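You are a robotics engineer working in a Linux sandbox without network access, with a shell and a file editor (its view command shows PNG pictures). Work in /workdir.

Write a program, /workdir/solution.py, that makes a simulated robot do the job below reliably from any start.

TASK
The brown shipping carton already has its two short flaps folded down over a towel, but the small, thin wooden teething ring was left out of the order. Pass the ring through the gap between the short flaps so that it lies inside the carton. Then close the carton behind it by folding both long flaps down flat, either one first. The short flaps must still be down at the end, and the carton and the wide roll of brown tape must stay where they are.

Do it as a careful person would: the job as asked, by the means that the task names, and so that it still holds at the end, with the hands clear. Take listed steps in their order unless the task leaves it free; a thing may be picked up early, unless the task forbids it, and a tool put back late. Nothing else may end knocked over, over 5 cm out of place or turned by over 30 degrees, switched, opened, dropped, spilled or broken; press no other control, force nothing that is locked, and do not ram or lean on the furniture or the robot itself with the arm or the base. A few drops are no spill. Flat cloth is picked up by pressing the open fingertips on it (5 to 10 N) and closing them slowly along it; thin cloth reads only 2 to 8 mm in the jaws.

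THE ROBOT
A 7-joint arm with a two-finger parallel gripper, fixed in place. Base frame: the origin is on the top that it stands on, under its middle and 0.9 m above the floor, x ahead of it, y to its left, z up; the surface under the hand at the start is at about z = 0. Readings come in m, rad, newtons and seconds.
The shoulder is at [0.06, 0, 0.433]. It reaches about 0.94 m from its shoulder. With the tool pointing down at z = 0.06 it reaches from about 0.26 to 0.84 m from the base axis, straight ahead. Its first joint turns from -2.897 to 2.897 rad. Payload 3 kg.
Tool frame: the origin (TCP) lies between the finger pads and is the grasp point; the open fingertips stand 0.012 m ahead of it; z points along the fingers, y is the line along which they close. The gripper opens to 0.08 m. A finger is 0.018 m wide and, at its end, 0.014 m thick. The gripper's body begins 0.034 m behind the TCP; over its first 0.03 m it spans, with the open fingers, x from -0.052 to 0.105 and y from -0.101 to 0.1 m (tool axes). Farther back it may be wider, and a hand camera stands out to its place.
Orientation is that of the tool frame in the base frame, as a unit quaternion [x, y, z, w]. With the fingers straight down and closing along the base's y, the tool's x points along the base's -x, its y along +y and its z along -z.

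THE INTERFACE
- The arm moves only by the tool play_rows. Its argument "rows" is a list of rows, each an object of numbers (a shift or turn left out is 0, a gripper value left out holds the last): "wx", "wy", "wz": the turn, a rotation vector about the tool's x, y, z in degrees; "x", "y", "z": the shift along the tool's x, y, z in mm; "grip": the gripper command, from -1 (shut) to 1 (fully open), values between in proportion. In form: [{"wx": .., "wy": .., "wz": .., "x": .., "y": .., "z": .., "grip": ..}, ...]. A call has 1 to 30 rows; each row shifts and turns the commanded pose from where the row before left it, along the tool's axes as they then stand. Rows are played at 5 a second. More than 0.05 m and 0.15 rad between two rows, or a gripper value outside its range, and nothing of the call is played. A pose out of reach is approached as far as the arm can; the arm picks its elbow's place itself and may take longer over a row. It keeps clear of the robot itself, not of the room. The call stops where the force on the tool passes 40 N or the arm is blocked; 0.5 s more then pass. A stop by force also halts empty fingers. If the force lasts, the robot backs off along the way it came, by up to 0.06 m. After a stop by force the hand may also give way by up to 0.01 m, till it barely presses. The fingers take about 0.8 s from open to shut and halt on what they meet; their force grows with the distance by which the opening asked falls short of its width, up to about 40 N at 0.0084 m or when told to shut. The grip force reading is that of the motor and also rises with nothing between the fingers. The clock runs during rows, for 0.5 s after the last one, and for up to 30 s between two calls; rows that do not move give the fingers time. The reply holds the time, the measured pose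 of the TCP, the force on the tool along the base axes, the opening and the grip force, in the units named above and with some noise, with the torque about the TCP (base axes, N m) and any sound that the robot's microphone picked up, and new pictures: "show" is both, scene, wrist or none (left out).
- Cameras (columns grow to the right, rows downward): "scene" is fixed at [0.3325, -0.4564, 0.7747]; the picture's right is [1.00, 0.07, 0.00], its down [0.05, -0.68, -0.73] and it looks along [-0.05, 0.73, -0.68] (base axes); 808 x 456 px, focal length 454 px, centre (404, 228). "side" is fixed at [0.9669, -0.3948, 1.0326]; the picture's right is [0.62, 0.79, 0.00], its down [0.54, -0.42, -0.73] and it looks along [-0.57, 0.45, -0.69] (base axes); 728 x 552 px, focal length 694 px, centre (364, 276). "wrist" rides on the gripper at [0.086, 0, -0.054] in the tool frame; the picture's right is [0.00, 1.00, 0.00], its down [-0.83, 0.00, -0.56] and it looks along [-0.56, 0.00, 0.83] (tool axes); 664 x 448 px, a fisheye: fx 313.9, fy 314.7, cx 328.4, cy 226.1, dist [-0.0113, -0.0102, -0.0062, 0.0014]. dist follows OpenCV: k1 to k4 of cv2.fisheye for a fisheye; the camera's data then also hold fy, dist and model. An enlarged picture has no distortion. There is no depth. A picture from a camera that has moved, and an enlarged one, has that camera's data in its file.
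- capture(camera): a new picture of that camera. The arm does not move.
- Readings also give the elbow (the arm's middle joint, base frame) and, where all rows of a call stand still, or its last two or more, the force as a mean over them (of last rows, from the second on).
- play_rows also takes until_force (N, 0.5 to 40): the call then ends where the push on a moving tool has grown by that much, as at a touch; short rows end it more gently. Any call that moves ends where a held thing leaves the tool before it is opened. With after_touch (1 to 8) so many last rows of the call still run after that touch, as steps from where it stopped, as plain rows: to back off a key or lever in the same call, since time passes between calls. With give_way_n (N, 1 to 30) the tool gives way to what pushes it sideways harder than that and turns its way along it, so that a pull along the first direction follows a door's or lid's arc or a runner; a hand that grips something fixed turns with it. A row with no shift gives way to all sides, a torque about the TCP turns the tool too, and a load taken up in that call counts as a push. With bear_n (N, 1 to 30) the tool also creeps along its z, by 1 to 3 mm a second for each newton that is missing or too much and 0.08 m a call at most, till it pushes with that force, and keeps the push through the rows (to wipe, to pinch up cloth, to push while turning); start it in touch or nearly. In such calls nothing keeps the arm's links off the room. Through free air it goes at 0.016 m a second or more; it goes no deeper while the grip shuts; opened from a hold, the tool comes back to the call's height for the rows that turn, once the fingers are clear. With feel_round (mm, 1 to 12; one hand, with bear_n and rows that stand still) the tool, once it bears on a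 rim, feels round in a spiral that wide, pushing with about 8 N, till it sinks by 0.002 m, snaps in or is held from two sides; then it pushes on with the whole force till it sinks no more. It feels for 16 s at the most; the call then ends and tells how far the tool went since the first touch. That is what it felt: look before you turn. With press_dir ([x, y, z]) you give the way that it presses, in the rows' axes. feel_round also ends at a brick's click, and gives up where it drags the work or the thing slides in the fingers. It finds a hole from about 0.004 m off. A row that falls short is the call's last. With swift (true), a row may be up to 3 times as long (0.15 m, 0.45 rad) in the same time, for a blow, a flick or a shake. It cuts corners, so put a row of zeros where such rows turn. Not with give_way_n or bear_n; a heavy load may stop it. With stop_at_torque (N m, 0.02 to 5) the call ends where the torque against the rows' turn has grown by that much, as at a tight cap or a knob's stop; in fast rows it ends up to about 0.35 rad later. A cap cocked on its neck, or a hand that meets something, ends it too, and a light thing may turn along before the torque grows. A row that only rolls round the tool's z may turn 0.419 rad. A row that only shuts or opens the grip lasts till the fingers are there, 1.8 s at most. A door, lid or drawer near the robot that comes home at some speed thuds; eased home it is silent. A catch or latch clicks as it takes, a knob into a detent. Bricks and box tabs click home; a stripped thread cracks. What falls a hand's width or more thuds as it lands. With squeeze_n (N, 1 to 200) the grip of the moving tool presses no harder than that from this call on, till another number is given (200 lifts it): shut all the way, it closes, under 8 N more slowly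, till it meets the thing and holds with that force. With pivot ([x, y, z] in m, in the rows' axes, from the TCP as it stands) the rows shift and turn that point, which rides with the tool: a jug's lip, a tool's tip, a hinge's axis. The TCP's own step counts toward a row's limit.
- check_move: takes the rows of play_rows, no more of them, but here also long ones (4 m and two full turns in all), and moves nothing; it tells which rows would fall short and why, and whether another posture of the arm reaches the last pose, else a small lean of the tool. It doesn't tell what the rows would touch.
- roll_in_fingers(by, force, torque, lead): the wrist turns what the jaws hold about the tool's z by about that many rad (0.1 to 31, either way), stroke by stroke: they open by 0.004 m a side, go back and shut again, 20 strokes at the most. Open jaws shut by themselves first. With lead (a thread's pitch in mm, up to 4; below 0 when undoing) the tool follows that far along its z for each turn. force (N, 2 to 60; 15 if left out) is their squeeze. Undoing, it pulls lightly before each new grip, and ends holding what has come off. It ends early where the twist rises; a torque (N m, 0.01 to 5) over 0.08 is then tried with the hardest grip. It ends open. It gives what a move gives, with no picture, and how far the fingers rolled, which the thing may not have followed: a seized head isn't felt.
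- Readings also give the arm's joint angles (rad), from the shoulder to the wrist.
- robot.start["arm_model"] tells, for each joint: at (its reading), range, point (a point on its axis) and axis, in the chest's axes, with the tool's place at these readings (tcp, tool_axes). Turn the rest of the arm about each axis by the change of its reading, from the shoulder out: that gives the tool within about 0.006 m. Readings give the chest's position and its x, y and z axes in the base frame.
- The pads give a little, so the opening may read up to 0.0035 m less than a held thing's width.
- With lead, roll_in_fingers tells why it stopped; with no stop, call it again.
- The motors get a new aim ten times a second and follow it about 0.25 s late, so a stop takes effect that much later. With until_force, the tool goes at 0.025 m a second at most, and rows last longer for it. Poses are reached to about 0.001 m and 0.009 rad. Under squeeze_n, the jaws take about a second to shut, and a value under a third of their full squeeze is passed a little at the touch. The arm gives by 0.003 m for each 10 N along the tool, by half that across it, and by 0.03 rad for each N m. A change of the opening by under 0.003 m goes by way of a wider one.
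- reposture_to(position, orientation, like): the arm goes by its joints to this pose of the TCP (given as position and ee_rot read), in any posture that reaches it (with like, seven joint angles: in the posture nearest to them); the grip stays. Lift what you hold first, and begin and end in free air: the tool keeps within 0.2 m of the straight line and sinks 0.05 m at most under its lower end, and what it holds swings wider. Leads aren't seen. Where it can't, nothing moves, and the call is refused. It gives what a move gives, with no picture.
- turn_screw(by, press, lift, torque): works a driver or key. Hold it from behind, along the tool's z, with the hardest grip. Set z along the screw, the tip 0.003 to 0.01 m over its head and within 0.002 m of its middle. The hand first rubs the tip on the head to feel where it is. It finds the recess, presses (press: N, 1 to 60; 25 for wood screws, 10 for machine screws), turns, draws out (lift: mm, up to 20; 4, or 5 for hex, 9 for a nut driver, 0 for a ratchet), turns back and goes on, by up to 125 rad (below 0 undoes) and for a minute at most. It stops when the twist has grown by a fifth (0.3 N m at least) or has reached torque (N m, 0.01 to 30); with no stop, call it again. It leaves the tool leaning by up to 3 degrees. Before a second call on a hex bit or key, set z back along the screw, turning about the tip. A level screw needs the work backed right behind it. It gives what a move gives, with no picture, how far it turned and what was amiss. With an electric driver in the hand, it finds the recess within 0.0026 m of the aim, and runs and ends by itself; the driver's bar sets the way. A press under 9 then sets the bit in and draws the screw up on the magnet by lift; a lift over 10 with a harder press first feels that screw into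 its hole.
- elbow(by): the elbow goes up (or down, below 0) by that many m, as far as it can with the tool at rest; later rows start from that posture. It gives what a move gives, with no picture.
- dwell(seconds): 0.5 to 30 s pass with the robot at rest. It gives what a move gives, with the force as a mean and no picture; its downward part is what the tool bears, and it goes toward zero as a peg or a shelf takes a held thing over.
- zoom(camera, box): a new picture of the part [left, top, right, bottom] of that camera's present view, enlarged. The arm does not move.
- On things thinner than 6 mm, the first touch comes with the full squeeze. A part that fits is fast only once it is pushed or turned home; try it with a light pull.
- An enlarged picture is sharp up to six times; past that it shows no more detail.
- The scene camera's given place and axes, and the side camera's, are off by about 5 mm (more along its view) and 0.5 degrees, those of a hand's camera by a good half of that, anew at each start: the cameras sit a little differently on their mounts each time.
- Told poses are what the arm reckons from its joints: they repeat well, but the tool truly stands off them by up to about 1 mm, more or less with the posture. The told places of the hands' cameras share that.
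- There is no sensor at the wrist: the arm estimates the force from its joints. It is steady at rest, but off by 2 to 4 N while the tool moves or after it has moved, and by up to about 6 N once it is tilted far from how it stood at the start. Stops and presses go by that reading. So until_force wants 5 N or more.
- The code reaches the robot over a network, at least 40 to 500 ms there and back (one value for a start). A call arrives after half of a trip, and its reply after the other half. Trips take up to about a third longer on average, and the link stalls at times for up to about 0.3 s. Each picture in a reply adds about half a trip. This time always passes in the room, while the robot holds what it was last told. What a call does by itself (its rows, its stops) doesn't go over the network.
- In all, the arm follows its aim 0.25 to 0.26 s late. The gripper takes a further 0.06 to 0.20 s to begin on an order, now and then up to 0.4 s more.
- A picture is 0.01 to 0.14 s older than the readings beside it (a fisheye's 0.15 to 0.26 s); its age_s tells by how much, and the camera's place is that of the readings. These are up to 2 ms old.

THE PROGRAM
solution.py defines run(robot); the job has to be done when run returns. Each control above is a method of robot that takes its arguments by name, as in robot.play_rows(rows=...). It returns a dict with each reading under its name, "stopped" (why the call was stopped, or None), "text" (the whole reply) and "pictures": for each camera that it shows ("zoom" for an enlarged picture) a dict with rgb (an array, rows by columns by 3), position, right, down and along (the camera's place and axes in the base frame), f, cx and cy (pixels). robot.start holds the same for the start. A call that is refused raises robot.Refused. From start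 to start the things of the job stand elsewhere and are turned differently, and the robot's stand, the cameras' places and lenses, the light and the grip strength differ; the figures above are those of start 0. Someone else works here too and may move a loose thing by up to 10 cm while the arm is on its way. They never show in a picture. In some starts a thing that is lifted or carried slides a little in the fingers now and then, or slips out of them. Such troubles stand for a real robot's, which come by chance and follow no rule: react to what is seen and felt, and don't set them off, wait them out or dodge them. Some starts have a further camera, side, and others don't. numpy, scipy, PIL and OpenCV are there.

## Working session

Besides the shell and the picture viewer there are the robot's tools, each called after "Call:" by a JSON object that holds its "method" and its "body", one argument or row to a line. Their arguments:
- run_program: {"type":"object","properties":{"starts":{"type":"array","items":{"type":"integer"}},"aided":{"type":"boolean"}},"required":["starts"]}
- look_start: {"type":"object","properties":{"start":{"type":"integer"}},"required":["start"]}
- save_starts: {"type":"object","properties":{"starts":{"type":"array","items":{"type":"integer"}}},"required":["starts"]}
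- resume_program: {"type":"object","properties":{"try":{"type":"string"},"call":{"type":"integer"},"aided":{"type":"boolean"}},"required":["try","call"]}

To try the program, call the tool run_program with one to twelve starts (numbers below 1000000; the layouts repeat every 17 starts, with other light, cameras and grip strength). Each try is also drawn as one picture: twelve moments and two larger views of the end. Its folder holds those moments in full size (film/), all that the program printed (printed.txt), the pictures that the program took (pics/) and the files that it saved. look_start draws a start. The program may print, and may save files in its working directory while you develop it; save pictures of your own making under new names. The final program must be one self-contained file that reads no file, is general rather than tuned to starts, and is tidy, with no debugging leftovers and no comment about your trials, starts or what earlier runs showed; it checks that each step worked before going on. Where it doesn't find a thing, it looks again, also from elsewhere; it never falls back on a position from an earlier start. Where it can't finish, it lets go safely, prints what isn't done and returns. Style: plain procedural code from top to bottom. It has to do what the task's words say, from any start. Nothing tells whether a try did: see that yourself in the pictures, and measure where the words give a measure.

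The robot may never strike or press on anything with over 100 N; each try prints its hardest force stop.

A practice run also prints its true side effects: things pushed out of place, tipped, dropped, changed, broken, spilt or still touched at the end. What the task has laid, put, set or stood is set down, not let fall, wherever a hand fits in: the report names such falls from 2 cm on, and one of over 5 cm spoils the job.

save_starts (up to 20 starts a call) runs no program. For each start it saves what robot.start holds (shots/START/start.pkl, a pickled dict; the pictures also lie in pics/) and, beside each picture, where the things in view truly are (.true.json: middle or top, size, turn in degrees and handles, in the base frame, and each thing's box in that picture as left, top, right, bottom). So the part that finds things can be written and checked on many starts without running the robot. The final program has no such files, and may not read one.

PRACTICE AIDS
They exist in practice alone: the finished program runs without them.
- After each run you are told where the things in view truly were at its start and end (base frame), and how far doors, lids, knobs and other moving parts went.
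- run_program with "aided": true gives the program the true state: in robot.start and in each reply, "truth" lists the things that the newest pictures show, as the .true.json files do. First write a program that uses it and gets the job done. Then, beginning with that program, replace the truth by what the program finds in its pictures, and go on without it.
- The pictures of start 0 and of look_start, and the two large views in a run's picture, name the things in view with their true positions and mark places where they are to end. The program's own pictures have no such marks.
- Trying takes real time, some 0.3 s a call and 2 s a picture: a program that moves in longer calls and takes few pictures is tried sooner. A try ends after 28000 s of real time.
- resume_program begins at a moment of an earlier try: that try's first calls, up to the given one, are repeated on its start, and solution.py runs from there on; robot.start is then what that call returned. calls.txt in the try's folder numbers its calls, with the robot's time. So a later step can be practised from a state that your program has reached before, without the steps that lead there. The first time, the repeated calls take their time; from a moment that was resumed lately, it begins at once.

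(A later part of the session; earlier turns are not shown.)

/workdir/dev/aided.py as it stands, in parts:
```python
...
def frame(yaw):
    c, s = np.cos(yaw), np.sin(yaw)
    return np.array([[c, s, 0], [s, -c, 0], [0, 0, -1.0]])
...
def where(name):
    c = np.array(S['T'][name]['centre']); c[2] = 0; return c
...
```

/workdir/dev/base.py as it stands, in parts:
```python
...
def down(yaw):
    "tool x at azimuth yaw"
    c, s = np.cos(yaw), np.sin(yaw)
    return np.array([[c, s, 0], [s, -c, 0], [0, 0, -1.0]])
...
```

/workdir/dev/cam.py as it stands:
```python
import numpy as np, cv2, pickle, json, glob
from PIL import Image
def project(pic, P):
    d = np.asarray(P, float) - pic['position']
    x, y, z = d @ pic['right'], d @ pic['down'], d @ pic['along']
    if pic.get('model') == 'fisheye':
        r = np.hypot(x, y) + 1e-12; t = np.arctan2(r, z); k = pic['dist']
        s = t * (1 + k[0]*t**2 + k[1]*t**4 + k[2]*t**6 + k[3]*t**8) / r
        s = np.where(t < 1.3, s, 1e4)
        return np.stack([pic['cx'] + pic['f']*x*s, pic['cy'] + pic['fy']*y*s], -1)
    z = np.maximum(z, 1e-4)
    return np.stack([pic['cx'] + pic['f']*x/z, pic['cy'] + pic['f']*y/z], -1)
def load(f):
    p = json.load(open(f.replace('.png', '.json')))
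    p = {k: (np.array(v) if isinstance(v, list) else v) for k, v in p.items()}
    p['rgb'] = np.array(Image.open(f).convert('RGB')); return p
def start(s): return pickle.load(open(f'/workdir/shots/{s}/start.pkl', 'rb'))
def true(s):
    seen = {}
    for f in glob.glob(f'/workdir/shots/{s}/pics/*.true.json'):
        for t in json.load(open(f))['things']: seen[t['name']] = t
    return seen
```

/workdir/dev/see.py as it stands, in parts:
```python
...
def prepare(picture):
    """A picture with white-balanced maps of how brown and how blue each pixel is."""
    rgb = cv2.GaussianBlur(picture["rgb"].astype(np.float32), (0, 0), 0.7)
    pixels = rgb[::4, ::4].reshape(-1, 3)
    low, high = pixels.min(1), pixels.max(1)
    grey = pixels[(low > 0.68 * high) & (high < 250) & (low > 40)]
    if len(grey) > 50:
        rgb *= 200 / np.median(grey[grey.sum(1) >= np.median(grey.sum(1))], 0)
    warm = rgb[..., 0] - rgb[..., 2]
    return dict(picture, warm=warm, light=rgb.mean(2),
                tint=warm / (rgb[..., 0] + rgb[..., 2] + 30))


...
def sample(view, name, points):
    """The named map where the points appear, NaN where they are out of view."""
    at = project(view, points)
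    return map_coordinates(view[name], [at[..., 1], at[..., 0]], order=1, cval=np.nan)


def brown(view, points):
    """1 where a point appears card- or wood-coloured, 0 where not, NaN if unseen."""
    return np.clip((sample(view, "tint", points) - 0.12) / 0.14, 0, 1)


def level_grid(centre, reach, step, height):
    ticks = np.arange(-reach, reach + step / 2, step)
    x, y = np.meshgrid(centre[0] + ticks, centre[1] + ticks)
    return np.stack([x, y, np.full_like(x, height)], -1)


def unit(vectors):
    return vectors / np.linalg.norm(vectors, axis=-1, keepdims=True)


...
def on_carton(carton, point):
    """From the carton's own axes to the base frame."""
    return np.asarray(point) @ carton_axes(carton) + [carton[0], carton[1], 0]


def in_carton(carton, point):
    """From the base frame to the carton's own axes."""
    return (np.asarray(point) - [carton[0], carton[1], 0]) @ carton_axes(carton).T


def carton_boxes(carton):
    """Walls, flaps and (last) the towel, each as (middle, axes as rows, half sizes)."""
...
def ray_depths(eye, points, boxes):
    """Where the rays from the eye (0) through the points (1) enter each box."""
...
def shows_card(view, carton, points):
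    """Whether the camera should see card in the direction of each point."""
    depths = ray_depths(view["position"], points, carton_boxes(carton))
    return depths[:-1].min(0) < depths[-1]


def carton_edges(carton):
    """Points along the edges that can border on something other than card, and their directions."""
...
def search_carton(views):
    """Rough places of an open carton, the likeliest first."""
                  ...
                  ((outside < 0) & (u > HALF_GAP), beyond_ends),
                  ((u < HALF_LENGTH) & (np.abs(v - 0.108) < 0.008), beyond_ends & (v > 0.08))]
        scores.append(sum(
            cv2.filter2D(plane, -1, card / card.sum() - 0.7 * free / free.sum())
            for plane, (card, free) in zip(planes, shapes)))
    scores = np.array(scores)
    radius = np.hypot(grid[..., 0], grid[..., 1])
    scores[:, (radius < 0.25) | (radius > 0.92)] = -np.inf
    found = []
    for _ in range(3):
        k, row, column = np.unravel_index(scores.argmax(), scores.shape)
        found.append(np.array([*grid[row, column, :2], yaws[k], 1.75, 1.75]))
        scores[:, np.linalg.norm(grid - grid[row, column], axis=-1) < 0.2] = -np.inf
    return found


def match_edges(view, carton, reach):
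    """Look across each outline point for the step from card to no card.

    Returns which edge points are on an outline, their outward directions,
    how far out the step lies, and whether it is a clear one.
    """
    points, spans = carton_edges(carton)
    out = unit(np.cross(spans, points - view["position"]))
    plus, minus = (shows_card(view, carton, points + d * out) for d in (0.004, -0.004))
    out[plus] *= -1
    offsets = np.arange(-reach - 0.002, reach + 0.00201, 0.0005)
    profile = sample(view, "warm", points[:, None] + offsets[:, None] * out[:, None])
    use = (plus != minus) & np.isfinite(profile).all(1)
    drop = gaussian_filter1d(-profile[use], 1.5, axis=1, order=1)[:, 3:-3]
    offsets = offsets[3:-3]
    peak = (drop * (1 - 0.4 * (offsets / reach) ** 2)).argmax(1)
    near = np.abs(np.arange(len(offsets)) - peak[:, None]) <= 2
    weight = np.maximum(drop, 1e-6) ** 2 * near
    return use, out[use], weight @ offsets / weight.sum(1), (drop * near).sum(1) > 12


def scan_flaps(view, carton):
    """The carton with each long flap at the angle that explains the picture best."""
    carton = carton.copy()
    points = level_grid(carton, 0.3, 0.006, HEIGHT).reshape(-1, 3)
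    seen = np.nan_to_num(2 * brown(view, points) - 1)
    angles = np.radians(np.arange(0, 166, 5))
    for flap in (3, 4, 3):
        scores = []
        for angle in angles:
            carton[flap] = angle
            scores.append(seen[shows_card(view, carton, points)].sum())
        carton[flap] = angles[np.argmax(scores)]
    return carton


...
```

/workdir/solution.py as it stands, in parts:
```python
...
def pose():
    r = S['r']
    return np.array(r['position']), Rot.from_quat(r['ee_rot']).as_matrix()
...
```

```bash
cd /workdir/dev
cat > p0_head.py <<'E'
"""Put the teething ring into the carton, then fold both long flaps down.

Lengths are in metres and angles in radians, in the robot's base frame.
A carton is the array [x, y, yaw, left flap angle, right flap angle]. Its own axes
are u along its length and away from the robot, v to the left of that, and z.
A flap is shut at 0. A step that goes wrong raises RuntimeError.
"""
import cv2
import numpy as np
from scipy.ndimage import gaussian_filter1d, map_coordinates
from scipy.spatial import cKDTree
from scipy.spatial.transform import Rotation

UP = np.array([0.0, 0.0, 1.0])

# Sizes of the carton, the towel and the ring.
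HALF_LENGTH, HALF_WIDTH, HEIGHT, CARD = 0.1345, 0.094, 0.113, 0.003
HALF_GAP, TOWEL_TOP = 0.042, 0.060
HINGE_V, HINGE_Z, FLAP_LENGTH, FLAP_HALF_WIDTH = 0.093, 0.1153, 0.092, 0.131
RING_RADIUS, RING_TUBE = 0.025, 0.005

# The robot's mounting plate and its post, each as (middle, axes as rows, half sizes).
STAND = [([-0.025, 0.04, 0.05], np.eye(3), [0.175, 0.17, 0.05]),
         ([-0.15, 0.15, 0.5], np.eye(3), [0.025, 0.025, 0.4])]

# Balls (x, y, z, radius) in the tool's axes that cover the hand, and the fingers set for the ring.
HAND = np.array(
    [(x, y, z, 0.021) for x in (-0.012, 0.012) for y in np.linspace(-0.082, 0.082, 7)
     for z in (-0.054, -0.08)]
    + [(0, 0, z, 0.047) for z in (-0.11, -0.14, -0.17, -0.2, -0.24)]
    + [(x, y, -0.056, 0.023) for x in (-0.03, 0.05, 0.086) for y in (-0.012, 0.012)])
FINGERS = np.array([(0, y * s, z, r) for s in (1, -1)
                    for y, z, r in ((0.025, 0.003, 0.01), (0.031, -0.02, 0.014))])

FINGERTIP, FINGER_HALF_WIDTH, PAD = 0.012, 0.009, 0.0093
TRAVEL_HEIGHT = 0.30
RING_SEEN = 0.5
FLAP_SHUT = np.radians(7)
E
python3 - <<'E'
s = open('p1_see.py').read()
s = s.replace('''white-balanced maps of how brown and how blue each pixel is."""''', '''white-balanced maps of each pixel's brightness and warmth of colour."""''')
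s = s.replace('''        found.append(np.array([*grid[row, column, :2], yaws[k], 1.75, 1.75]))
''', '''        x, y, _ = grid[row, column]
        backwards = x * np.cos(yaws[k]) + y * np.sin(yaws[k]) < 0
        if scores.max() > 0.7 * best:
            found.append(np.array([x, y, yaws[k] + np.pi * backwards, 1.75, 1.75]))
''').replace("    found = []\n", "    found, best = [], scores.max()\n")
a = s.index('def scan_flaps')
s = s[:a] + '''def scan_flaps(views, carton):
    """The carton with each long flap at the angle that explains the pictures best."""
    carton = carton.copy()
    points = level_grid(carton, 0.3, 0.006, HEIGHT).reshape(-1, 3)
    seen = [np.nan_to_num(2 * brown(view, points) - 1) for view in views]
    angles = np.radians(np.arange(0, 166, 5))
    for flap in (3, 4, 3):
        scores = []
        for angle in angles:
            carton[flap] = angle
            scores.append(sum(colour[shows_card(view, carton, points)].sum()
                              for view, colour in zip(views, seen)))
        carton[flap] = angles[np.argmax(scores)]
    return carton


def fit_edges(views, carton, reaches, free):
    """Change the carton's first `free` numbers until its outline lies on the pictures'."""
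    carton = carton.copy()
    damping = np.diag([0.1, 0.1, 0.02, 0.01, 0.01][:free]) ** 2
    for reach in reaches:
        index, out, miss, clear = map(np.concatenate, zip(
            *(match_edges(view, carton, reach) for view in views)))
        points = carton_edges(carton)[0][index]
        slopes = np.stack([((carton_edges(carton + d)[0][index] - points) * out).sum(1) / 1e-4
                           for d in 1e-4 * np.eye(free, 5)], 1)
        change = np.zeros(free)
        for _ in range(8):
            weight = clear / (1 + ((miss - slopes @ change) / (reach / 4)) ** 2)
            change = np.linalg.solve(slopes.T * weight @ slopes + damping, slopes.T * weight @ miss)
        carton[:free] += change
    return carton


def outline_fits(view, carton):
    _, _, miss, clear = match_edges(view, carton, 0.007)
    good = clear & (np.abs(miss) < 0.004)
    return good.sum() > 25 and good.mean() > 0.55


def fit_carton(views, guess):
    """The carton as the pictures show it, or None if its outline does not fit them."""
    carton = fit_edges(views, guess, (0.025, 0.015, 0.01), 3)
    carton = fit_edges(views, scan_flaps(views, carton), (0.012, 0.008, 0.005, 0.005), 5)
    return carton if all(outline_fits(view, carton) for view in views) else None


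# ---------------------------------------------------------------- the ring

def search_ring(view, centre, reach, height):
    """The most ring-like place on a level plane: its score (1 at best) and the point.

    A ring shows by its colour or, where it lies on card, by its two round edges.
    """
    step = min(0.002, reach / 30)
    grid = level_grid(centre, reach + 0.05, step, height)
    x, y, _ = np.moveaxis(level_grid((0, 0), 0.05, step, 0), -1, 0)
    radius, angle = np.hypot(x, y), np.arctan2(y, x)

    def mean(image, zone, weight=1.0):
        return cv2.filter2D(image, -1, zone * weight / zone.sum())

    seen = brown(view, grid)
    colour = (mean(np.nan_to_num(seen), np.abs(radius - RING_RADIUS) < 0.003)
              - mean(np.nan_to_num(seen, nan=1.0), radius < 0.012)
              - mean(np.nan_to_num(seen, nan=0.5), (radius > 0.037) & (radius < 0.046)))

    slopes = [np.nan_to_num(along_x + 1j * along_y) for along_y, along_x in
              (np.gradient(sample(view, name, grid), step) for name in ("light", "warm"))]
    grain = sum(s ** 2 for s in slopes) / (sum(np.abs(s) ** 2 for s in slopes) + 1300 ** 2)
    rims = np.abs(np.abs(radius - RING_RADIUS) - RING_TUBE) < 0.002
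    edges = mean(grain.real, rims, np.cos(2 * angle)) + mean(grain.imag, rims, np.sin(2 * angle))

    score = np.maximum(colour, edges - 0.15) + 0.05 * edges
    score[np.linalg.norm(grid[..., :2] - centre[:2], axis=-1) > reach] = -1
    best = np.unravel_index(score.argmax(), score.shape)
    return score[best], grid[best]


def spot_ring(views, carton):
    """Where the ring lies, be it on the table, on a short flap or on the towel; else None."""
    found = [(RING_SEEN, None)]
    for view in views:
        for level, centre, reach in ((0.0, np.zeros(2), 0.9), (HEIGHT, carton, 0.15),
                                     (TOWEL_TOP, carton, 0.12)):
            score, ring = search_ring(view, centre, reach, level + RING_TUBE)
            u, v, _ = np.abs(in_carton(carton, ring))
            within = u < HALF_LENGTH and v < HALF_WIDTH
            borne = {0.0: not within, HEIGHT: within and u > HALF_GAP - 0.005, TOWEL_TOP: within}
            hidden = ray_depths(view["position"], ring[None], carton_boxes(carton)).min() < 0.9
            if borne[level] and not hidden:
                found.append((score, ring))
    return max(found, key=lambda candidate: candidate[0])[1]


def obstacle_points(view, carton, ring):
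    """Points that fill the carton, the robot's stand and other coloured things near the ring."""
    points = []
    for middle, axes, size in carton_boxes(carton) + STAND:
        ticks = [np.linspace(-half, half, 2 + int(half / 0.004)) for half in size]
        points.append(middle + np.stack(np.meshgrid(*ticks), -1).reshape(-1, 3) @ axes)
    grid = level_grid(ring, 0.25, 0.003, 0.045)
    tint = np.nan_to_num(sample(view, "tint", grid))
    ring_box = (ring, np.eye(3), np.array([0.036, 0.036, 0.01]))
    known = np.isfinite(ray_depths(view["position"], grid, carton_boxes(carton) + [ring_box]).min(0))
    for coloured, top in ((tint > 0.2, 0.05), (tint < -0.2, 0.2)):  # tape is low, a bin is tall
        solid = cv2.morphologyEx(np.uint8(coloured & ~known), cv2.MORPH_OPEN, np.ones((3, 3))) > 0
        points += [grid[solid] * [1, 1, 0] + z * UP for z in np.arange(top, 0, -0.02)]
    points = np.concatenate(points)
    return points[points[:, 2] > ring[2]]


'''
s = s.replace("    return use, out[use], weight @ offsets", "    return np.flatnonzero(use), out[use], weight @ offsets")
s = s.replace("Returns which edge points are on an outline, their outward directions,", "Returns the indices of the edge points on an outline, their outward directions,")
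open('p1_see.py', 'w').write(s)
E
cat > p2_plan.py <<'E'
# ------------------------------------------------------ choosing the grasp

def tool_axes(yaw, lean=0.0):
    """Tool axes as columns: fingers down and x toward yaw, then leant about the tool's y."""
    angles = np.stack(np.broadcast_arrays(yaw, np.pi, lean), -1)
    return Rotation.from_euler("ZXY", angles).as_matrix()


def usual_posture(model, place, axes, swivel=0.0):
    """Joint angles near those that bring the tool to a place with the elbow up."""
    bearing = np.arctan2(place[..., 1], place[..., 0] - model["point"][0][0])
    yaw = np.arctan2(axes[..., 1, 0], axes[..., 0, 0])
    middle = np.mean(model["range"][6])
    roll = middle + (bearing - yaw - middle) % (2 * np.pi) - np.pi
    return np.stack(np.broadcast_arrays(bearing + swivel, 0.2, -swivel, 2.0, 0.0, 0.9, roll), -1)


def arm_frames(model, joints):
    """The TCP, the tool's axes, and every joint's point and axis, for rows of joint angles."""
    turn = np.tile(np.eye(3), (len(joints), 1, 1))
    shift = np.tile(model["chest"], (len(joints), 1))
    points, spins = [], []
    for point, axis, change in zip(np.array(model["point"]), unit(np.array(model["axis"])),
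                                   (joints - model["at"]).T):
        points.append(turn @ point + shift)
        spins.append(turn @ axis)
        turn = turn @ Rotation.from_rotvec(np.outer(change, axis)).as_matrix()
        shift = points[-1] - turn @ point
    return (turn @ model["tcp"] + shift, turn @ np.transpose(model["tool_axes"]),
            np.stack(points, 1), np.stack(spins, 1))


def follow(model, joints, places, axes, rounds):
    """The joint angles with which the arm would arrive at these poses, and whether it can."""
    for _ in range(rounds):
        tcp, held, points, spins = arm_frames(model, joints)
        turn = Rotation.from_matrix(axes @ held.swapaxes(1, 2)).as_rotvec()
        miss = np.concatenate([places - tcp, turn], 1)
        slopes = np.concatenate([np.cross(spins, tcp[:, None] - points), spins], 2)
        normal = slopes.swapaxes(1, 2) @ slopes + 1e-4 * np.eye(6)
        change = (slopes @ np.linalg.solve(normal, miss[..., None]))[..., 0]
        joints = joints + change / np.maximum(1, np.abs(change).max(1, keepdims=True) / 0.2)
    low, high = np.transpose(model["range"])
    in_range = ((joints > low + 0.08) & (joints < high - 0.08)).all(1)
    return joints, in_range & (np.linalg.norm(miss, axis=1) < 0.003)


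def room_around(model, joints, obstacles, floor):
    """How near the forearm and the hand come to an obstacle or the floor in each posture."""
    tcp, axes, points, spins = arm_frames(model, joints)
    wrist, forearm, sideways = points[:, 4], spins[:, 4], spins[:, 5]
    links = [wrist, wrist + 0.085 * sideways, wrist - 0.065 * forearm + 0.08 * sideways,
             wrist - 0.13 * forearm + 0.07 * sideways, wrist - 0.2 * forearm + 0.03 * sideways,
             wrist - 0.26 * forearm]
    balls = np.vstack([HAND, FINGERS])
    centres = np.concatenate(
        [np.stack(links, 1), tcp[:, None] + balls[:, :3] @ axes.swapaxes(1, 2)], 1)
    radii = np.concatenate([[0.055, 0.05, 0.04, 0.04, 0.05, 0.06], balls[:, 3]])
    gaps = obstacles.query(centres, distance_upper_bound=0.1)[0] - radii
    heights = (centres[..., 2] - radii - floor)[:, :-len(FINGERS)]
    return np.minimum(gaps.min(1), heights.min(1))


def plan_grasp(model, carton, ring, obstacles):
    """The roomiest way to take the ring by its wall, coming in along the fingers.

    Gives the tool's axes, the side (along the tool's y) that the ring will
    stand out to, and the posture from which the approach begins.
    """
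    yaw, side, lean, swivel = (choice.ravel() for choice in np.meshgrid(
        carton[2] + np.radians(np.arange(0, 360, 15)), (1, -1),
        np.radians([0, 8, -8, 16, -16, 24, -24]), (0, 0.5, -0.5)))
    axes = tool_axes(yaw, lean)
    walls = ring - RING_RADIUS * side[:, None] * axes[..., 1]
    places = walls - TRAVEL_HEIGHT * axes[..., 2]
    first, able = follow(model, usual_posture(model, places, axes, swivel), places, axes, 15)
    joints, room, tree = first, 0.035, cKDTree(obstacles)
    for back in np.linspace(TRAVEL_HEIGHT, 0.008, 10):
        joints, reached = follow(model, joints, walls - back * axes[..., 2], axes, 4)
        room = np.minimum(room, room_around(model, joints, tree, ring[2] - RING_TUBE))
        able &= reached
    wrist_swing = np.abs(joints - first)[:, 4]
    wrist_roll = np.abs(joints[:, 6] + np.pi / 2)
    cost = 0.03 * np.abs(lean) + 0.004 * np.abs(swivel) + 0.01 * wrist_swing + 0.001 * wrist_roll
    best = np.where(able, room - cost, -1).argmax()
    if not able[best] or room[best] < 0.003:
        raise RuntimeError("the hand has no room to take the ring")
    print("PLAN", np.round([np.degrees(yaw[best] - carton[2]), side[best], np.degrees(lean[best]), swivel[best], room[best] * 1000, wrist_swing[best]], 1), np.round(joints[best], 2))  # DEBUG
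    return axes[best], side[best], first[best]


E
cat p0_head.py p1_see.py p2_plan.py > see.py
cat > t8.py <<'E'
from see import *
import cam, pickle, time
np.set_printoptions(precision=2, suppress=True, linewidth=160)
for s in range(17):
    st = cam.start(s); T = cam.true(s); m = dict(st['arm_model'], chest=st['chest position'])
    tr = np.array([*T['shipping carton']['centre'][:2], np.pi/4, np.radians(104), np.radians(100)])
    ring = np.array(T['wooden teething ring']['centre'])
    V = [prepare(p) for p in st['pictures'].values()]
    t0 = time.time(); g = spot_ring(V, tr); t1 = time.time()
    ob = obstacle_points(prepare(st['pictures']['scene']), tr, ring)
    ob = ob[(np.abs(in_carton(tr, ob)[:, 1]) < 0.12) & (np.abs(in_carton(tr, ob)[:, 0]) < 0.136) | (ob[:, 0] < 0.151)]
    print(s, in_carton(tr, ring)[:2], round(np.linalg.norm(g - ring)*1000), round(t1 - t0, 1), end=' ')
    t0 = time.time()
    try: plan_grasp(m, tr, ring, ob)
    except RuntimeError as e: print(e)
print(time.time() - t0)
E
python3 t8.py
```

```text
0 [-0.16 -0.41] 1 0.9 PLAN [225.   1.   0.   0.  35.   0.] [-0.06  0.77  0.    2.36  0.    0.01 -1.63]
1 [-0.12 -0.19] 3 0.8 PLAN [285.   -1.    0.   -0.5  30.7   0.2] [ 0.2   1.    0.23  1.76 -0.46  0.44 -1.87]
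2 [-0.15 -0.17] 18 0.8 PLAN [225.    1.    0.    0.   23.3   0. ] [ 0.93  0.73  0.    2.6   0.   -0.19 -0.64]
3 [-0.14 -0.16] 8 0.9 PLAN [270.   -1.   -8.    0.   18.4   0.2] [ 0.41  0.78  0.13  2.28  0.34  0.13 -2.2 ]
4 [-0.14 -0.16] 3 0.8 PLAN [285.   -1.   -8.   -0.5  22.7   0.5] [ 0.01  0.74  0.15  2.48 -0.32  0.05 -2.18]
5 [-0.17 -0.22] 5 0.7 PLAN [180.    1.    8.    0.   34.3   0.6] [ 0.14  0.74 -0.33  2.65 -0.7  -0.17 -0.21]
6 [-0.14 -0.41] 8 0.7 PLAN [225.   1.   0.   0.  35.   0.] [ 0.06  1.05 -0.    1.6   0.    0.49 -1.51]
7 [-0.11 -0.2 ] 4 0.8 PLAN [270.   -1.    0.   -0.5  33.4   0.6] [ 0.07  0.81  0.1   2.22 -0.58  0.13 -1.64]
8 [-0.15 -0.37] 8 0.7 PLAN [240.   1.   0.   0.  35.   0.] [ 0.29  0.97 -0.    1.79 -0.    0.38 -1.54]
9 [-0.15 -0.33] 3 0.8 PLAN [225.   1.   0.   0.  35.   0.] [ 0.02  0.76 -0.    2.39 -0.   -0.01 -1.55]
10 [-0.14 -0.19] 10 0.8 PLAN [285.   -1.    0.    0.   33.1   0. ] [ 0.59  0.83 -0.    2.14  0.    0.17 -2.03]
11 [-0.13 -0.2 ] 8 0.8 PLAN [270.    1.    0.   -0.5  35.    1.2] [ 0.44  0.77 -0.27  2.55 -0.88 -0.24 -1.25]
12 [-0.11 -0.37] 5 0.8 PLAN [240.   1.   0.   0.  35.   0.] [ 0.31  0.98 -0.    1.76 -0.    0.4  -1.53]
13 [-0.11 -0.35] 5 0.8 PLAN [225.   1.   0.   0.  35.   0.] [ 0.09  0.85  0.    2.08  0.    0.21 -1.48]
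14 [-0.14 -0.22] 5 0.8 PLAN [255.  -1.   0.   0.  35.   0.] [ 0.47  0.85 -0.    2.09  0.    0.2  -1.63]
15 [-0.14 -0.41] 10 0.8 PLAN [240.   1.   0.   0.  35.   0.] [ 0.17  0.85  0.    2.09  0.    0.2  -1.66]
16 [-0.14 -0.39] 3 0.8 PLAN [225.   1.   0.   0.  35.   0.] [-0.01  0.97 -0.    1.79 -0.    0.39 -1.58]
0.5382542610168457
```

```bash
cd /workdir/dev; ls
cat > p3_move.py <<'E'
# ------------------------------------------------------ moving and looking
# `arm` holds the robot, its latest readings ("now") and what is known of the hand.

def tool_pose(arm):
    return np.array(arm["now"]["position"]), Rotation.from_quat(arm["now"]["ee_rot"]).as_matrix()


def holding(arm):
    return 0.005 < arm["now"]["opening"] < 0.019


def note(arm, reply):
    """Keep the readings of a call that was meant to run to its end."""
    arm["now"] = reply
    if reply["stopped"]:
        raise RuntimeError(f"the arm was stopped: {reply['stopped']}")


def rows_along(arm, way, axes, step):
    """Rows that take the tool through the points of a way while it settles on these axes."""
    place, held = tool_pose(arm)
    shifts = []
    for goal in way:
        count = max(1, int(np.ceil(np.linalg.norm(goal - place) / step)))
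        shifts += [1000 * (goal - place) / count] * count
        place = goal
    turn = Rotation.from_matrix(held.T @ axes).as_rotvec() / len(shifts)
    rows = []
    for shift in shifts:
        numbers = map(float, [*shift @ held, *np.degrees(turn)])
        rows.append(dict(zip(("x", "y", "z", "wx", "wy", "wz"), numbers)))
        held = held @ Rotation.from_rotvec(turn).as_matrix()
    return rows


def move(arm, way, axes, step=0.025):
    """Go through the points of a way and come to rest."""
    rows = rows_along(arm, way, axes, step) + [{"x": 0.0}] * 3
    for first in range(0, len(rows), 30):
        note(arm, arm["robot"].play_rows(rows=rows[first:first + 30]))


def feel(arm, way, axes, step):
    """Go through the points of a short way, but no farther than to a light touch."""
    arm["now"] = arm["robot"].play_rows(rows=rows_along(arm, way, axes, step)[:30], until_force=5.5)
    return tool_pose(arm)[0]


def set_opening(arm, width):
    note(arm, arm["robot"].play_rows(rows=[{"grip": width / 0.04 - 1}]))


def rise(arm):
    """Draw the hand back along its fingers to where it is free to travel."""
    place, axes = tool_pose(arm)
    if place[2] < TRAVEL_HEIGHT - 0.04:
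        move(arm, [place + axes[:, 2] * (TRAVEL_HEIGHT - place[2]) / axes[2, 2]], axes)


def travel(arm, place, axes, posture=None):
    """Rise, then go above everything to a pose and come to rest there."""
    rise(arm)
    if posture is None:
        posture = usual_posture(arm["model"], place, axes)
    try:
        note(arm, arm["robot"].reposture_to(
            position=place.tolist(), orientation=Rotation.from_matrix(axes).as_quat().tolist(),
            like=posture.tolist()))
    except arm["robot"].Refused as refusal:
        raise RuntimeError(f"a pose cannot be reached: {refusal}")
    note(arm, arm["robot"].dwell(seconds=0.5))


def finger_offset(arm, view):
    """How far along the tool's y the pads appear from where they are, and how clearly."""
    tcp, axes = tool_pose(arm)
    shifts = np.arange(-0.009, 0.009, 0.0002)
    shift, side, across, along = np.meshgrid(
        shifts, (-1, 1), (-0.0015, -0.0008, 0.0008, 0.0015), np.linspace(-0.004, 0.007, 12),
        indexing="ij")
    y = shift + side * (arm["now"]["opening"] / 2 + PAD + across)
    points = np.stack([np.full_like(y, FINGER_HALF_WIDTH), y, along], -1) @ axes.T + tcp
    steps = np.nan_to_num(np.log(sample(view, "light", points) + 10) * np.sign(across)).mean((2, 3))
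    scores = steps.min(1) + steps.sum(1)
    return shifts[scores.argmax()], scores.max()


def look(arm):
    """A wrist picture, with the camera's place corrected by where it shows the finger pads."""
    view = prepare(arm["robot"].capture(camera="wrist")["pictures"]["wrist"])
    offset, clearness = finger_offset(arm, view)
    if clearness > 0.6:
        arm["offsets"].append(offset)
    view["position"] = view["position"] - np.median(arm["offsets"] or [0.0]) * view["right"]
    return view


def look_from_afar(arm):
    """New pictures of the cameras that are fixed in the room."""
    return [prepare(arm["robot"].capture(camera=name)["pictures"][name])
            for name in arm["robot"].start["pictures"] if name != "wrist"]


def look_around(arm):
    """Pictures of the whole table, from a hand that swings over it."""
    views = []
    for bearing in np.radians([100, 60, 20, -20]):
        place = 0.42 * np.array([np.cos(bearing), np.sin(bearing), 1.0])
        travel(arm, place, tool_axes(bearing + np.pi))
        views.append(look(arm))
    return views + look_from_afar(arm)


E
cat > p4_job.py <<'E'
# ----------------------------------------------------------------- the job

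def across(carton):
    """Tool axes that put the hand's width along the carton and the camera on its right."""
    return tool_axes(carton[2] - np.pi / 2)


def survey(arm, guess):
    """Look at the carton from its near end and from its right; gives it (or None) and the views."""
    poses = [(on_carton(guess, [-0.04, 0, 0.35]), tool_axes(guess[2] + np.pi)),
             (on_carton(guess, [0, -0.04, 0.35]), across(guess))]
    poses.sort(key=lambda pose: -pose[1][:, 0] @ tool_pose(arm)[1][:, 0])
    views = []
    for place, axes in poses:
        travel(arm, place, axes)
        views.append(look(arm))
    carton = fit_carton(views, guess)
    if carton is None:
        carton = fit_carton(views, search_carton(views)[0])
    print("SURVEY", None if carton is None else np.round([*carton[:2], *np.degrees(carton[2:])], 4))  # DEBUG
    return carton, views


def find_carton(arm, guesses):
    """The carton and two close views of it, trying the guesses first."""
    for attempt in range(2):
        for guess in guesses if attempt == 0 else search_carton(look_around(arm)):
            carton, views = survey(arm, guess)
            if carton is not None and np.linalg.norm(carton[:2] - guess[:2]) > 0.05:
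                carton, views = survey(arm, carton)
            if carton is not None:
                return carton, views
    raise RuntimeError("the carton was not found")


def follow_carton(arm, carton):
    """The carton's place, brought up to date by one more look."""
    view = look(arm)
    fitted = fit_edges([view], carton, (0.01, 0.006, 0.005), 3)
    print("FOLLOW", np.round([*fitted[:2], np.degrees(fitted[2])], 4), outline_fits(view, fitted))  # DEBUG
    if not outline_fits(view, fitted) or np.linalg.norm(fitted[:2] - carton[:2]) > 0.01:
        raise RuntimeError("the carton is no longer where it was")
    return fitted


def find_ring(arm, carton, views):
    """Where the ring lies: by the views at hand, else by new ones."""
    ring = spot_ring(views, carton)
    if ring is None:
        ring = spot_ring(look_from_afar(arm), carton)
    if ring is None:
        ring = spot_ring(look_around(arm), carton)
    if ring is None:
        raise RuntimeError("the ring was not found")
    print("RING", np.round(ring, 4))  # DEBUG
    return ring


def pick_ring(arm, carton, ring):
    """Take the ring by its wall, one finger through it, watching it on the way down."""
    axes = tool_axes(np.arctan2(ring[1], ring[0]) - np.pi / 2)
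    travel(arm, ring * [1, 1, 0] + 0.04 * axes[:, 0] + 0.33 * UP, axes)
    view = look(arm)
    score, ring = search_ring(view, ring, 0.13, ring[2])
    print("OVERVIEW", np.round(ring, 4), round(score, 2))  # DEBUG
    if score < RING_SEEN:
        raise RuntimeError("the ring is no longer where it was")
    axes, side, posture = plan_grasp(arm["model"], carton, ring, obstacle_points(view, carton, ring))
    wall, ahead = -side * RING_RADIUS * axes[:, 1], axes[:, 2]
    travel(arm, ring + wall - TRAVEL_HEIGHT * ahead, axes, posture)
    set_opening(arm, 0.036)
    for back in (0.11, 0.04, 0.015):
        score, seen = search_ring(look(arm), ring, 0.02, ring[2])
        print("SEEN", np.round(seen, 4), round(score, 2), np.round(arm["now"]["joint angles"], 2))  # DEBUG
        if score < RING_SEEN or np.linalg.norm(seen - ring) > 0.008:
            raise RuntimeError("the ring is no longer where it was")
        move(arm, [seen + wall - back * ahead], axes)
    grasp = feel(arm, [seen + wall - 0.003 * ahead], axes, 0.001)
    print("TOUCH", grasp, arm["now"]["stopped"], arm["now"]["force"])  # DEBUG
    if (seen - grasp) @ ahead > 0.0125:
        raise RuntimeError("the fingers did not get down beside the ring")
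    arm["grasp"] = grasp, axes, side, posture
    set_opening(arm, 0.0)
    print("GRIP", arm["now"]["opening"])  # DEBUG
    if not holding(arm):
        set_opening(arm, 0.036)
        raise RuntimeError("the fingers missed the ring")


def insert_ring(arm, carton):
    """Pass the held ring between the short flaps and lay it on the towel."""
    # Along u, ring and outer finger share the gap; along v, the camera needs room.
    aside, inward = 0.018 * arm["grasp"][2], 0.026
    travel(arm, on_carton(carton, [aside, 0, TRAVEL_HEIGHT]), across(carton))
    for way in ([[aside, inward, 0.25], [aside, inward, 0.16]], [[aside, inward, 0.135]]):
        carton = follow_carton(arm, carton)
        move(arm, on_carton(carton, way), across(carton))
    if not holding(arm):
        raise RuntimeError("the ring slipped from the fingers")
    axes = across(carton)
    way = [[aside, inward, 0.106], [0, inward, 0.100], [0, inward, 0.088]]
    height = feel(arm, on_carton(carton, way), axes, 0.004)[2]
    print("GAP", height, arm["now"]["stopped"], arm["now"]["force"], arm["now"]["opening"])  # DEBUG
    if height > 0.096:
        raise RuntimeError("the ring did not pass the gap")
    feel(arm, on_carton(carton, [[0, inward, 0.076]]), axes, 0.001)
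    print("DOWN", arm["now"]["position"], arm["now"]["stopped"], arm["now"]["force"], arm["now"]["opening"])  # DEBUG
    set_opening(arm, 0.024)
    rise(arm)


def pack_ring(arm, carton, views):
    """Go on until the ring is seen inside the carton; gives the carton as last seen."""
    for tries_left in range(6, -1, -1):
        ring = None if holding(arm) else find_ring(arm, carton, views)
        if ring is not None and TOWEL_TOP < ring[2] < HEIGHT:
            return carton
        if tries_left == 0:
            raise RuntimeError("too many tries went wrong")
        try:
            if ring is not None:
                pick_ring(arm, carton, ring)
            insert_ring(arm, carton)
        except RuntimeError as setback:
            print(f"Looking again, because {setback}.")
            arm["now"] = arm["robot"].dwell(seconds=1.0)
        carton, views = find_carton(arm, [carton])


def behind_flap(carton, side, angle):
    """The TCP's place when the shut fingers touch the outside of a long flap at this angle."""
    lever = 0.07
    outward = -np.cos(angle) * (FLAP_LENGTH if angle > np.pi / 2 else lever)
    v = HINGE_V + outward + FINGER_HALF_WIDTH + 0.002 * np.sin(angle)
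    z = HINGE_Z + lever * np.sin(angle) + FINGERTIP + 0.002 * np.cos(angle)
    return on_carton(carton, [0, side * v, z])


def fold_flap(arm, carton, side, angle):
    """Push a long flap over from outside, along its arc, and press it lightly flat."""
    if angle > np.radians(135):
        raise RuntimeError("a long flap hangs too far out to be pushed over")
    axes = across(carton)
    arc = [behind_flap(carton, side, a)
           for a in np.linspace(angle + np.radians(15), np.radians(4), 18)]
    travel(arm, arc[0] * [1, 1, 0] + TRAVEL_HEIGHT * UP, axes)
    follow_carton(arm, carton)
    move(arm, arc, axes)
    feel(arm, [arc[-1] - 0.01 * UP], axes, 0.001)
    print("PRESS", arm["now"]["position"], arm["now"]["stopped"], arm["now"]["force"])  # DEBUG
    rise(arm)


def close_carton(arm, carton):
    """Fold the long flaps until both are seen to lie flat."""
    set_opening(arm, 0.0)
    for _ in range(4):
        try:
            for flap, side in ((4, -1), (3, 1)):
                if carton[flap] > FLAP_SHUT:
                    fold_flap(arm, carton, side, carton[flap])
                    carton[flap] = 0.0
        except RuntimeError as setback:
            print(f"Looking again, because {setback}.")
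        carton, _ = find_carton(arm, [carton])
        if max(carton[3:]) <= FLAP_SHUT:
            return
    raise RuntimeError("a long flap does not stay down")


def let_go(arm):
    """Put a ring that is still held back where it was taken, and lift the hand clear."""
    if holding(arm) and "grasp" in arm:
        grasp, axes, _, posture = arm["grasp"]
        travel(arm, grasp - TRAVEL_HEIGHT * axes[:, 2], axes, posture)
        move(arm, [grasp - 0.025 * axes[:, 2]], axes)
        feel(arm, [grasp], axes, 0.001)
        set_opening(arm, 0.03)
    rise(arm)


def run(robot):
    arm = {"robot": robot, "now": robot.start, "offsets": [],
           "model": dict(robot.start["arm_model"], chest=robot.start["chest position"])}
    to_do = ["the ring is not seen inside the carton", "the long flaps are not both folded down"]
    try:
        first_views = [prepare(picture) for picture in robot.start["pictures"].values()]
        carton, views = find_carton(arm, search_carton(first_views))
        carton = pack_ring(arm, carton, views)
        to_do.pop(0)
        close_carton(arm, carton)
        print("Done: the ring is in the carton and both long flaps are down.")
    except (RuntimeError, robot.Refused) as trouble:
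        print(f"Not done: {' and '.join(to_do)}, because {trouble}.")
        try:
            let_go(arm)
        except (RuntimeError, robot.Refused) as further:
            print(f"The hand could not be cleared, because {further}.")
E
cat > build.sh <<'E'
#!/bin/sh
# usage: build.sh dev|final
cd /workdir/dev
cat p0_head.py p1_see.py p2_plan.py p3_move.py p4_job.py > see.py
if [ "$1" = final ]; then grep -v '# DEBUG' see.py > ../solution.py
else cat see.py devlog.py $2 > ../solution.py; fi
python3 -m py_compile ../solution.py && wc -l ../solution.py
E
cat > devlog.py <<'E'


import builtins, traceback
_lines = []
def print(*a):
    text = ' '.join(map(str, a))
    _lines.append(f"{_t[0]:6.1f} {text}")
    if not text.split()[0].isupper(): builtins.print(text[:200])
_t = [0.0]
_note, _run = note, run
def note(arm, reply):
    _t[0] = reply["time_s"]; _note(arm, reply)
def run(robot):
    try: _run(robot)
    except Exception: print('crash', traceback.format_exc()[-190:]); _lines.append(traceback.format_exc())
    finally: open('log.txt', 'w').write('\n'.join(_lines) + '\n')
E
chmod +x build.sh; ./build.sh dev
```

```text
E.pkl
aided.py
base.py
cam.py
feat.py
kin.py
mont.py
ortho.py
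p0_head.py
p1_see.py
p2_plan.py
see.py
t1.py
t2.py
t3.py
t4.py
t5.py
t6.py
t7.py
t8.py
748 ../solution.py
```

Call:
{"method": "run_program", "body": {
  "starts": [21,22]
}}

```text
start 21: the program ran to its end; ended at 96 s after 56 calls; force stops 0; side effects: none; picture: runs/006_start21/film.png
truly, at the start (base frame, m): wooden teething ring middle [0.45, 0.132, 0.005], turned 119.0 degrees; shipping carton middle [0.438, 0.34, 0.057], turned -135.0 degrees; shipping carton front long flap middle [0.364, 0.414, 0.159], turned to 104.0 degrees (shut 0.0, open 165.0); shipping carton back long flap middle [0.509, 0.269, 0.16], turned to 100.0 degrees (shut 0.0, open 165.0); shipping carton second short flap middle [0.375, 0.278, 0.112], turned to -0.0 degrees (shut 0.0, open 165.0); shipping carton first short flap middle [0.5, 0.403, 0.112], turned to -0.0 degrees (shut 0.0, open 165.0); folded hand towel middle [0.438, 0.34, 0.033], turned -135.0 degrees
truly, at the end (base frame, m): wooden teething ring middle [0.44, 0.372, 0.065], turned 96.0 degrees; shipping carton middle [0.438, 0.34, 0.057], turned -135.0 degrees; shipping carton front long flap middle [0.403, 0.374, 0.115], turned to -0.0 degrees (shut 0.0, open 165.0); shipping carton back long flap middle [0.472, 0.306, 0.115], turned to -0.0 degrees (shut 0.0, open 165.0); shipping carton second short flap middle [0.375, 0.278, 0.112], turned to -0.0 degrees (shut 0.0, open 165.0); shipping carton first short flap middle [0.5, 0.403, 0.112], turned to -0.0 degrees (shut 0.0, open 165.0); folded hand towel middle [0.438, 0.34, 0.033], turned -135.0 degrees
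truly, parts that move: shipping carton front long flap turns from 0 (shut) to 165 (open) degrees: 104 at the start, -0 to 104 on the way, -0 at the end; shipping carton back long flap turns from 0 (shut) to 165 (open) degrees: 100 at the start, -0 to 100 on the way, -0 at the end; shipping carton second short flap turns from 0 (shut) to 165 (open) degrees: -0 at the start, -0 to -0 on the way, -0 at the end; shipping carton first short flap turns from 0 (shut) to 165 (open) degrees: -0 at the start, -0 to -0 on the way, -0 at the end
Done: the ring is in the carton and both long flaps are down.

start 22: the program ran to its end; ended at 118 s after 56 calls; force stops 0; side effects: none; picture: runs/006_start22/film.png
truly, at the start (base frame, m): wooden teething ring middle [0.355, -0.028, 0.005], turned 150.0 degrees; shipping carton middle [0.317, 0.247, 0.057], turned -135.0 degrees; shipping carton front long flap middle [0.244, 0.321, 0.159], turned to 104.0 degrees (shut 0.0, open 165.0); shipping carton back long flap middle [0.389, 0.175, 0.16], turned to 100.0 degrees (shut 0.0, open 165.0); parcel tape roll middle [0.579, 0.056, 0.024], turned -135.0 degrees; shipping carton first short flap middle [0.38, 0.309, 0.112], turned to -0.0 degrees (shut 0.0, open 165.0); shipping carton second short flap middle [0.255, 0.184, 0.112], turned to -0.0 degrees (shut 0.0, open 165.0)
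truly, at the end (base frame, m): wooden teething ring middle [0.28, 0.249, 0.065], turned -120.0 degrees; shipping carton middle [0.318, 0.247, 0.057], turned -135.0 degrees; shipping carton front long flap middle [0.283, 0.281, 0.115], turned to -0.0 degrees (shut 0.0, open 165.0); shipping carton back long flap middle [0.352, 0.213, 0.115], turned to -0.0 degrees (shut 0.0, open 165.0); shipping carton second short flap middle [0.255, 0.184, 0.112], turned to -0.0 degrees (shut 0.0, open 165.0); shipping carton first short flap middle [0.38, 0.309, 0.112], turned to -0.0 degrees (shut 0.0, open 165.0); folded hand towel middle [0.318, 0.247, 0.033], turned -135.0 degrees
truly, parts that move: shipping carton front long flap turns from 0 (shut) to 165 (open) degrees: 104 at the start, -0 to 104 on the way, -0 at the end; shipping carton back long flap turns from 0 (shut) to 165 (open) degrees: 100 at the start, -0 to 100 on the way, -0 at the end; shipping carton first short flap turns from 0 (shut) to 165 (open) degrees: -0 at the start, -0 to -0 on the way, -0 at the end; shipping carton second short flap turns from 0 (shut) to 165 (open) degrees: -0 at the start, -0 to -0 on the way, -0 at the end
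Done: the ring is in the carton and both long flaps are down.
```

```bash
cd /workdir/runs; cat 006_start21/log.txt; cat 006_start22/log.txt
```

```text
   8.0 SURVEY [  0.4379   0.3345  45.1548 108.6676  96.7043]
   8.0 RING [0.452 0.124 0.005]
  13.2 OVERVIEW [0.45  0.126 0.005] 1.03
  13.2 PLAN [285.   -1.   -8.   -0.5  22.7   0.5] [-0.01  0.74  0.14  2.48 -0.33  0.04 -2.19]
  19.1 SEEN [0.4547 0.126  0.005 ] 1.05 [-0.3  -0.13  0.47  2.55  0.2   0.83 -2.59]
  22.0 SEEN [0.4533 0.1267 0.005 ] 1.05 [-0.16  0.42  0.32  2.58 -0.15  0.27 -2.34]
  23.9 SEEN [0.4547 0.126  0.005 ] 1.03 [-0.04  0.64  0.18  2.52 -0.24  0.11 -2.26]
  25.4 TOUCH [0.4438 0.1044 0.0132] stopped in row 9: the force on the tool changed by as much as was asked; the commanded pose now lies on the row's line, as far along as the tool got [-0.5, -0.2, 2.4]
  29.0 GRIP 0.011
  36.1 FOLLOW [ 0.4433  0.3346 44.9069] True
  38.8 FOLLOW [ 0.443   0.3354 44.8536] True
  40.2 GAP 0.0885 None [0.3, -1.0, 0.8] 0.011
  40.2 DOWN [0.424, 0.3552, 0.0788] stopped in row 12: the force on the tool changed by as much as was asked; the commanded pose now lies on the row's line, as far along as the tool got [0.3, -1.0, 1.7] 0.011
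  57.7 SURVEY [  0.4413   0.3323  44.894  110.414   95.6883]
  57.7 RING [0.4373 0.3683 0.065 ]
  65.9 FOLLOW [ 0.4432  0.3344 44.8709] True
  71.6 PRESS [0.4647, 0.3092, 0.1288] stopped in row 7: the force on the tool changed by as much as was asked; the commanded pose now lies on the row's line, as far along as the tool got [-0.1, -0.7, 2.4]
  78.8 FOLLOW [ 0.4463  0.3312 44.9367] True
  84.5 PRESS [0.4183, 0.3549, 0.1289] stopped in row 8: the force on the tool changed by as much as was asked; the commanded pose now lies on the row's line, as far along as the tool got [1.2, 0.1, 2.5]
  95.5 SURVEY [ 0.44    0.3328 44.6888 -0.1035 -0.2456]
  95.5 Done: the ring is in the carton and both long flaps are down.
   9.2 SURVEY [  0.3168   0.2482  44.8964 103.4461 101.9339]
   9.2 RING [ 0.356 -0.03   0.005]
  16.6 OVERVIEW [ 0.356 -0.028  0.005] 1.02
  16.6 PLAN [180.    1.    8.    0.   33.2   0.6] [ 0.14  0.74 -0.32  2.64 -0.69 -0.17 -0.22]
  23.9 SEEN [ 0.356  -0.0293  0.005 ] 1.05 [-0.02 -0.36  0.01  2.8  -0.14  0.8  -0.7 ]
  27.5 SEEN [ 0.356  -0.0287  0.005 ] 1.04 [-0.03  0.3  -0.15  2.81 -0.56  0.13 -0.39]
  30.2 SEEN [ 0.3553 -0.0293  0.005 ] 1.03 [ 0.09  0.6  -0.27  2.71 -0.61 -0.07 -0.32]
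  32.7 TOUCH [ 0.3738 -0.0452  0.0133] stopped in row 10: the force on the tool changed by as much as was asked; the commanded pose now lies on the row's line, as far along as the tool got [0.5, 0.3, -0.5]
  37.0 GRIP 0.0108
  45.5 FOLLOW [ 0.3164  0.248  45.1   ] True
  49.0 FOLLOW [ 0.3168  0.247  45.0704] True
  51.3 GAP 0.0884 None [0.5, -0.8, 0.3] 0.0108
  51.3 DOWN [0.298, 0.2646, 0.0788] stopped in row 12: the force on the tool changed by as much as was asked; the commanded pose now lies on the row's line, as far along as the tool got [1.4, 1.8, 2.8] 0.0108
  70.8 SURVEY [  0.3167   0.2481  44.9152 103.341  102.0977]
  70.8 RING [0.2807 0.2481 0.065 ]
  79.8 FOLLOW [ 0.3178  0.2471 45.1053] True
  86.3 PRESS [0.3392, 0.2253, 0.1288] stopped in row 9: the force on the tool changed by as much as was asked; the commanded pose now lies on the row's line, as far along as the tool got [-0.1, -0.3, 0.8]
  95.3 FOLLOW [ 0.3179  0.2478 45.1915] True
 101.8 PRESS [0.2945, 0.2702, 0.1289] stopped in row 8: the force on the tool changed by as much as was asked; the commanded pose now lies on the row's line, as far along as the tool got [0.7, 1.0, 0.3]
 117.0 SURVEY [ 0.3174  0.2468 44.9327  3.2541  3.3982]
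 117.0 Done: the ring is in the carton and both long flaps are down.
```

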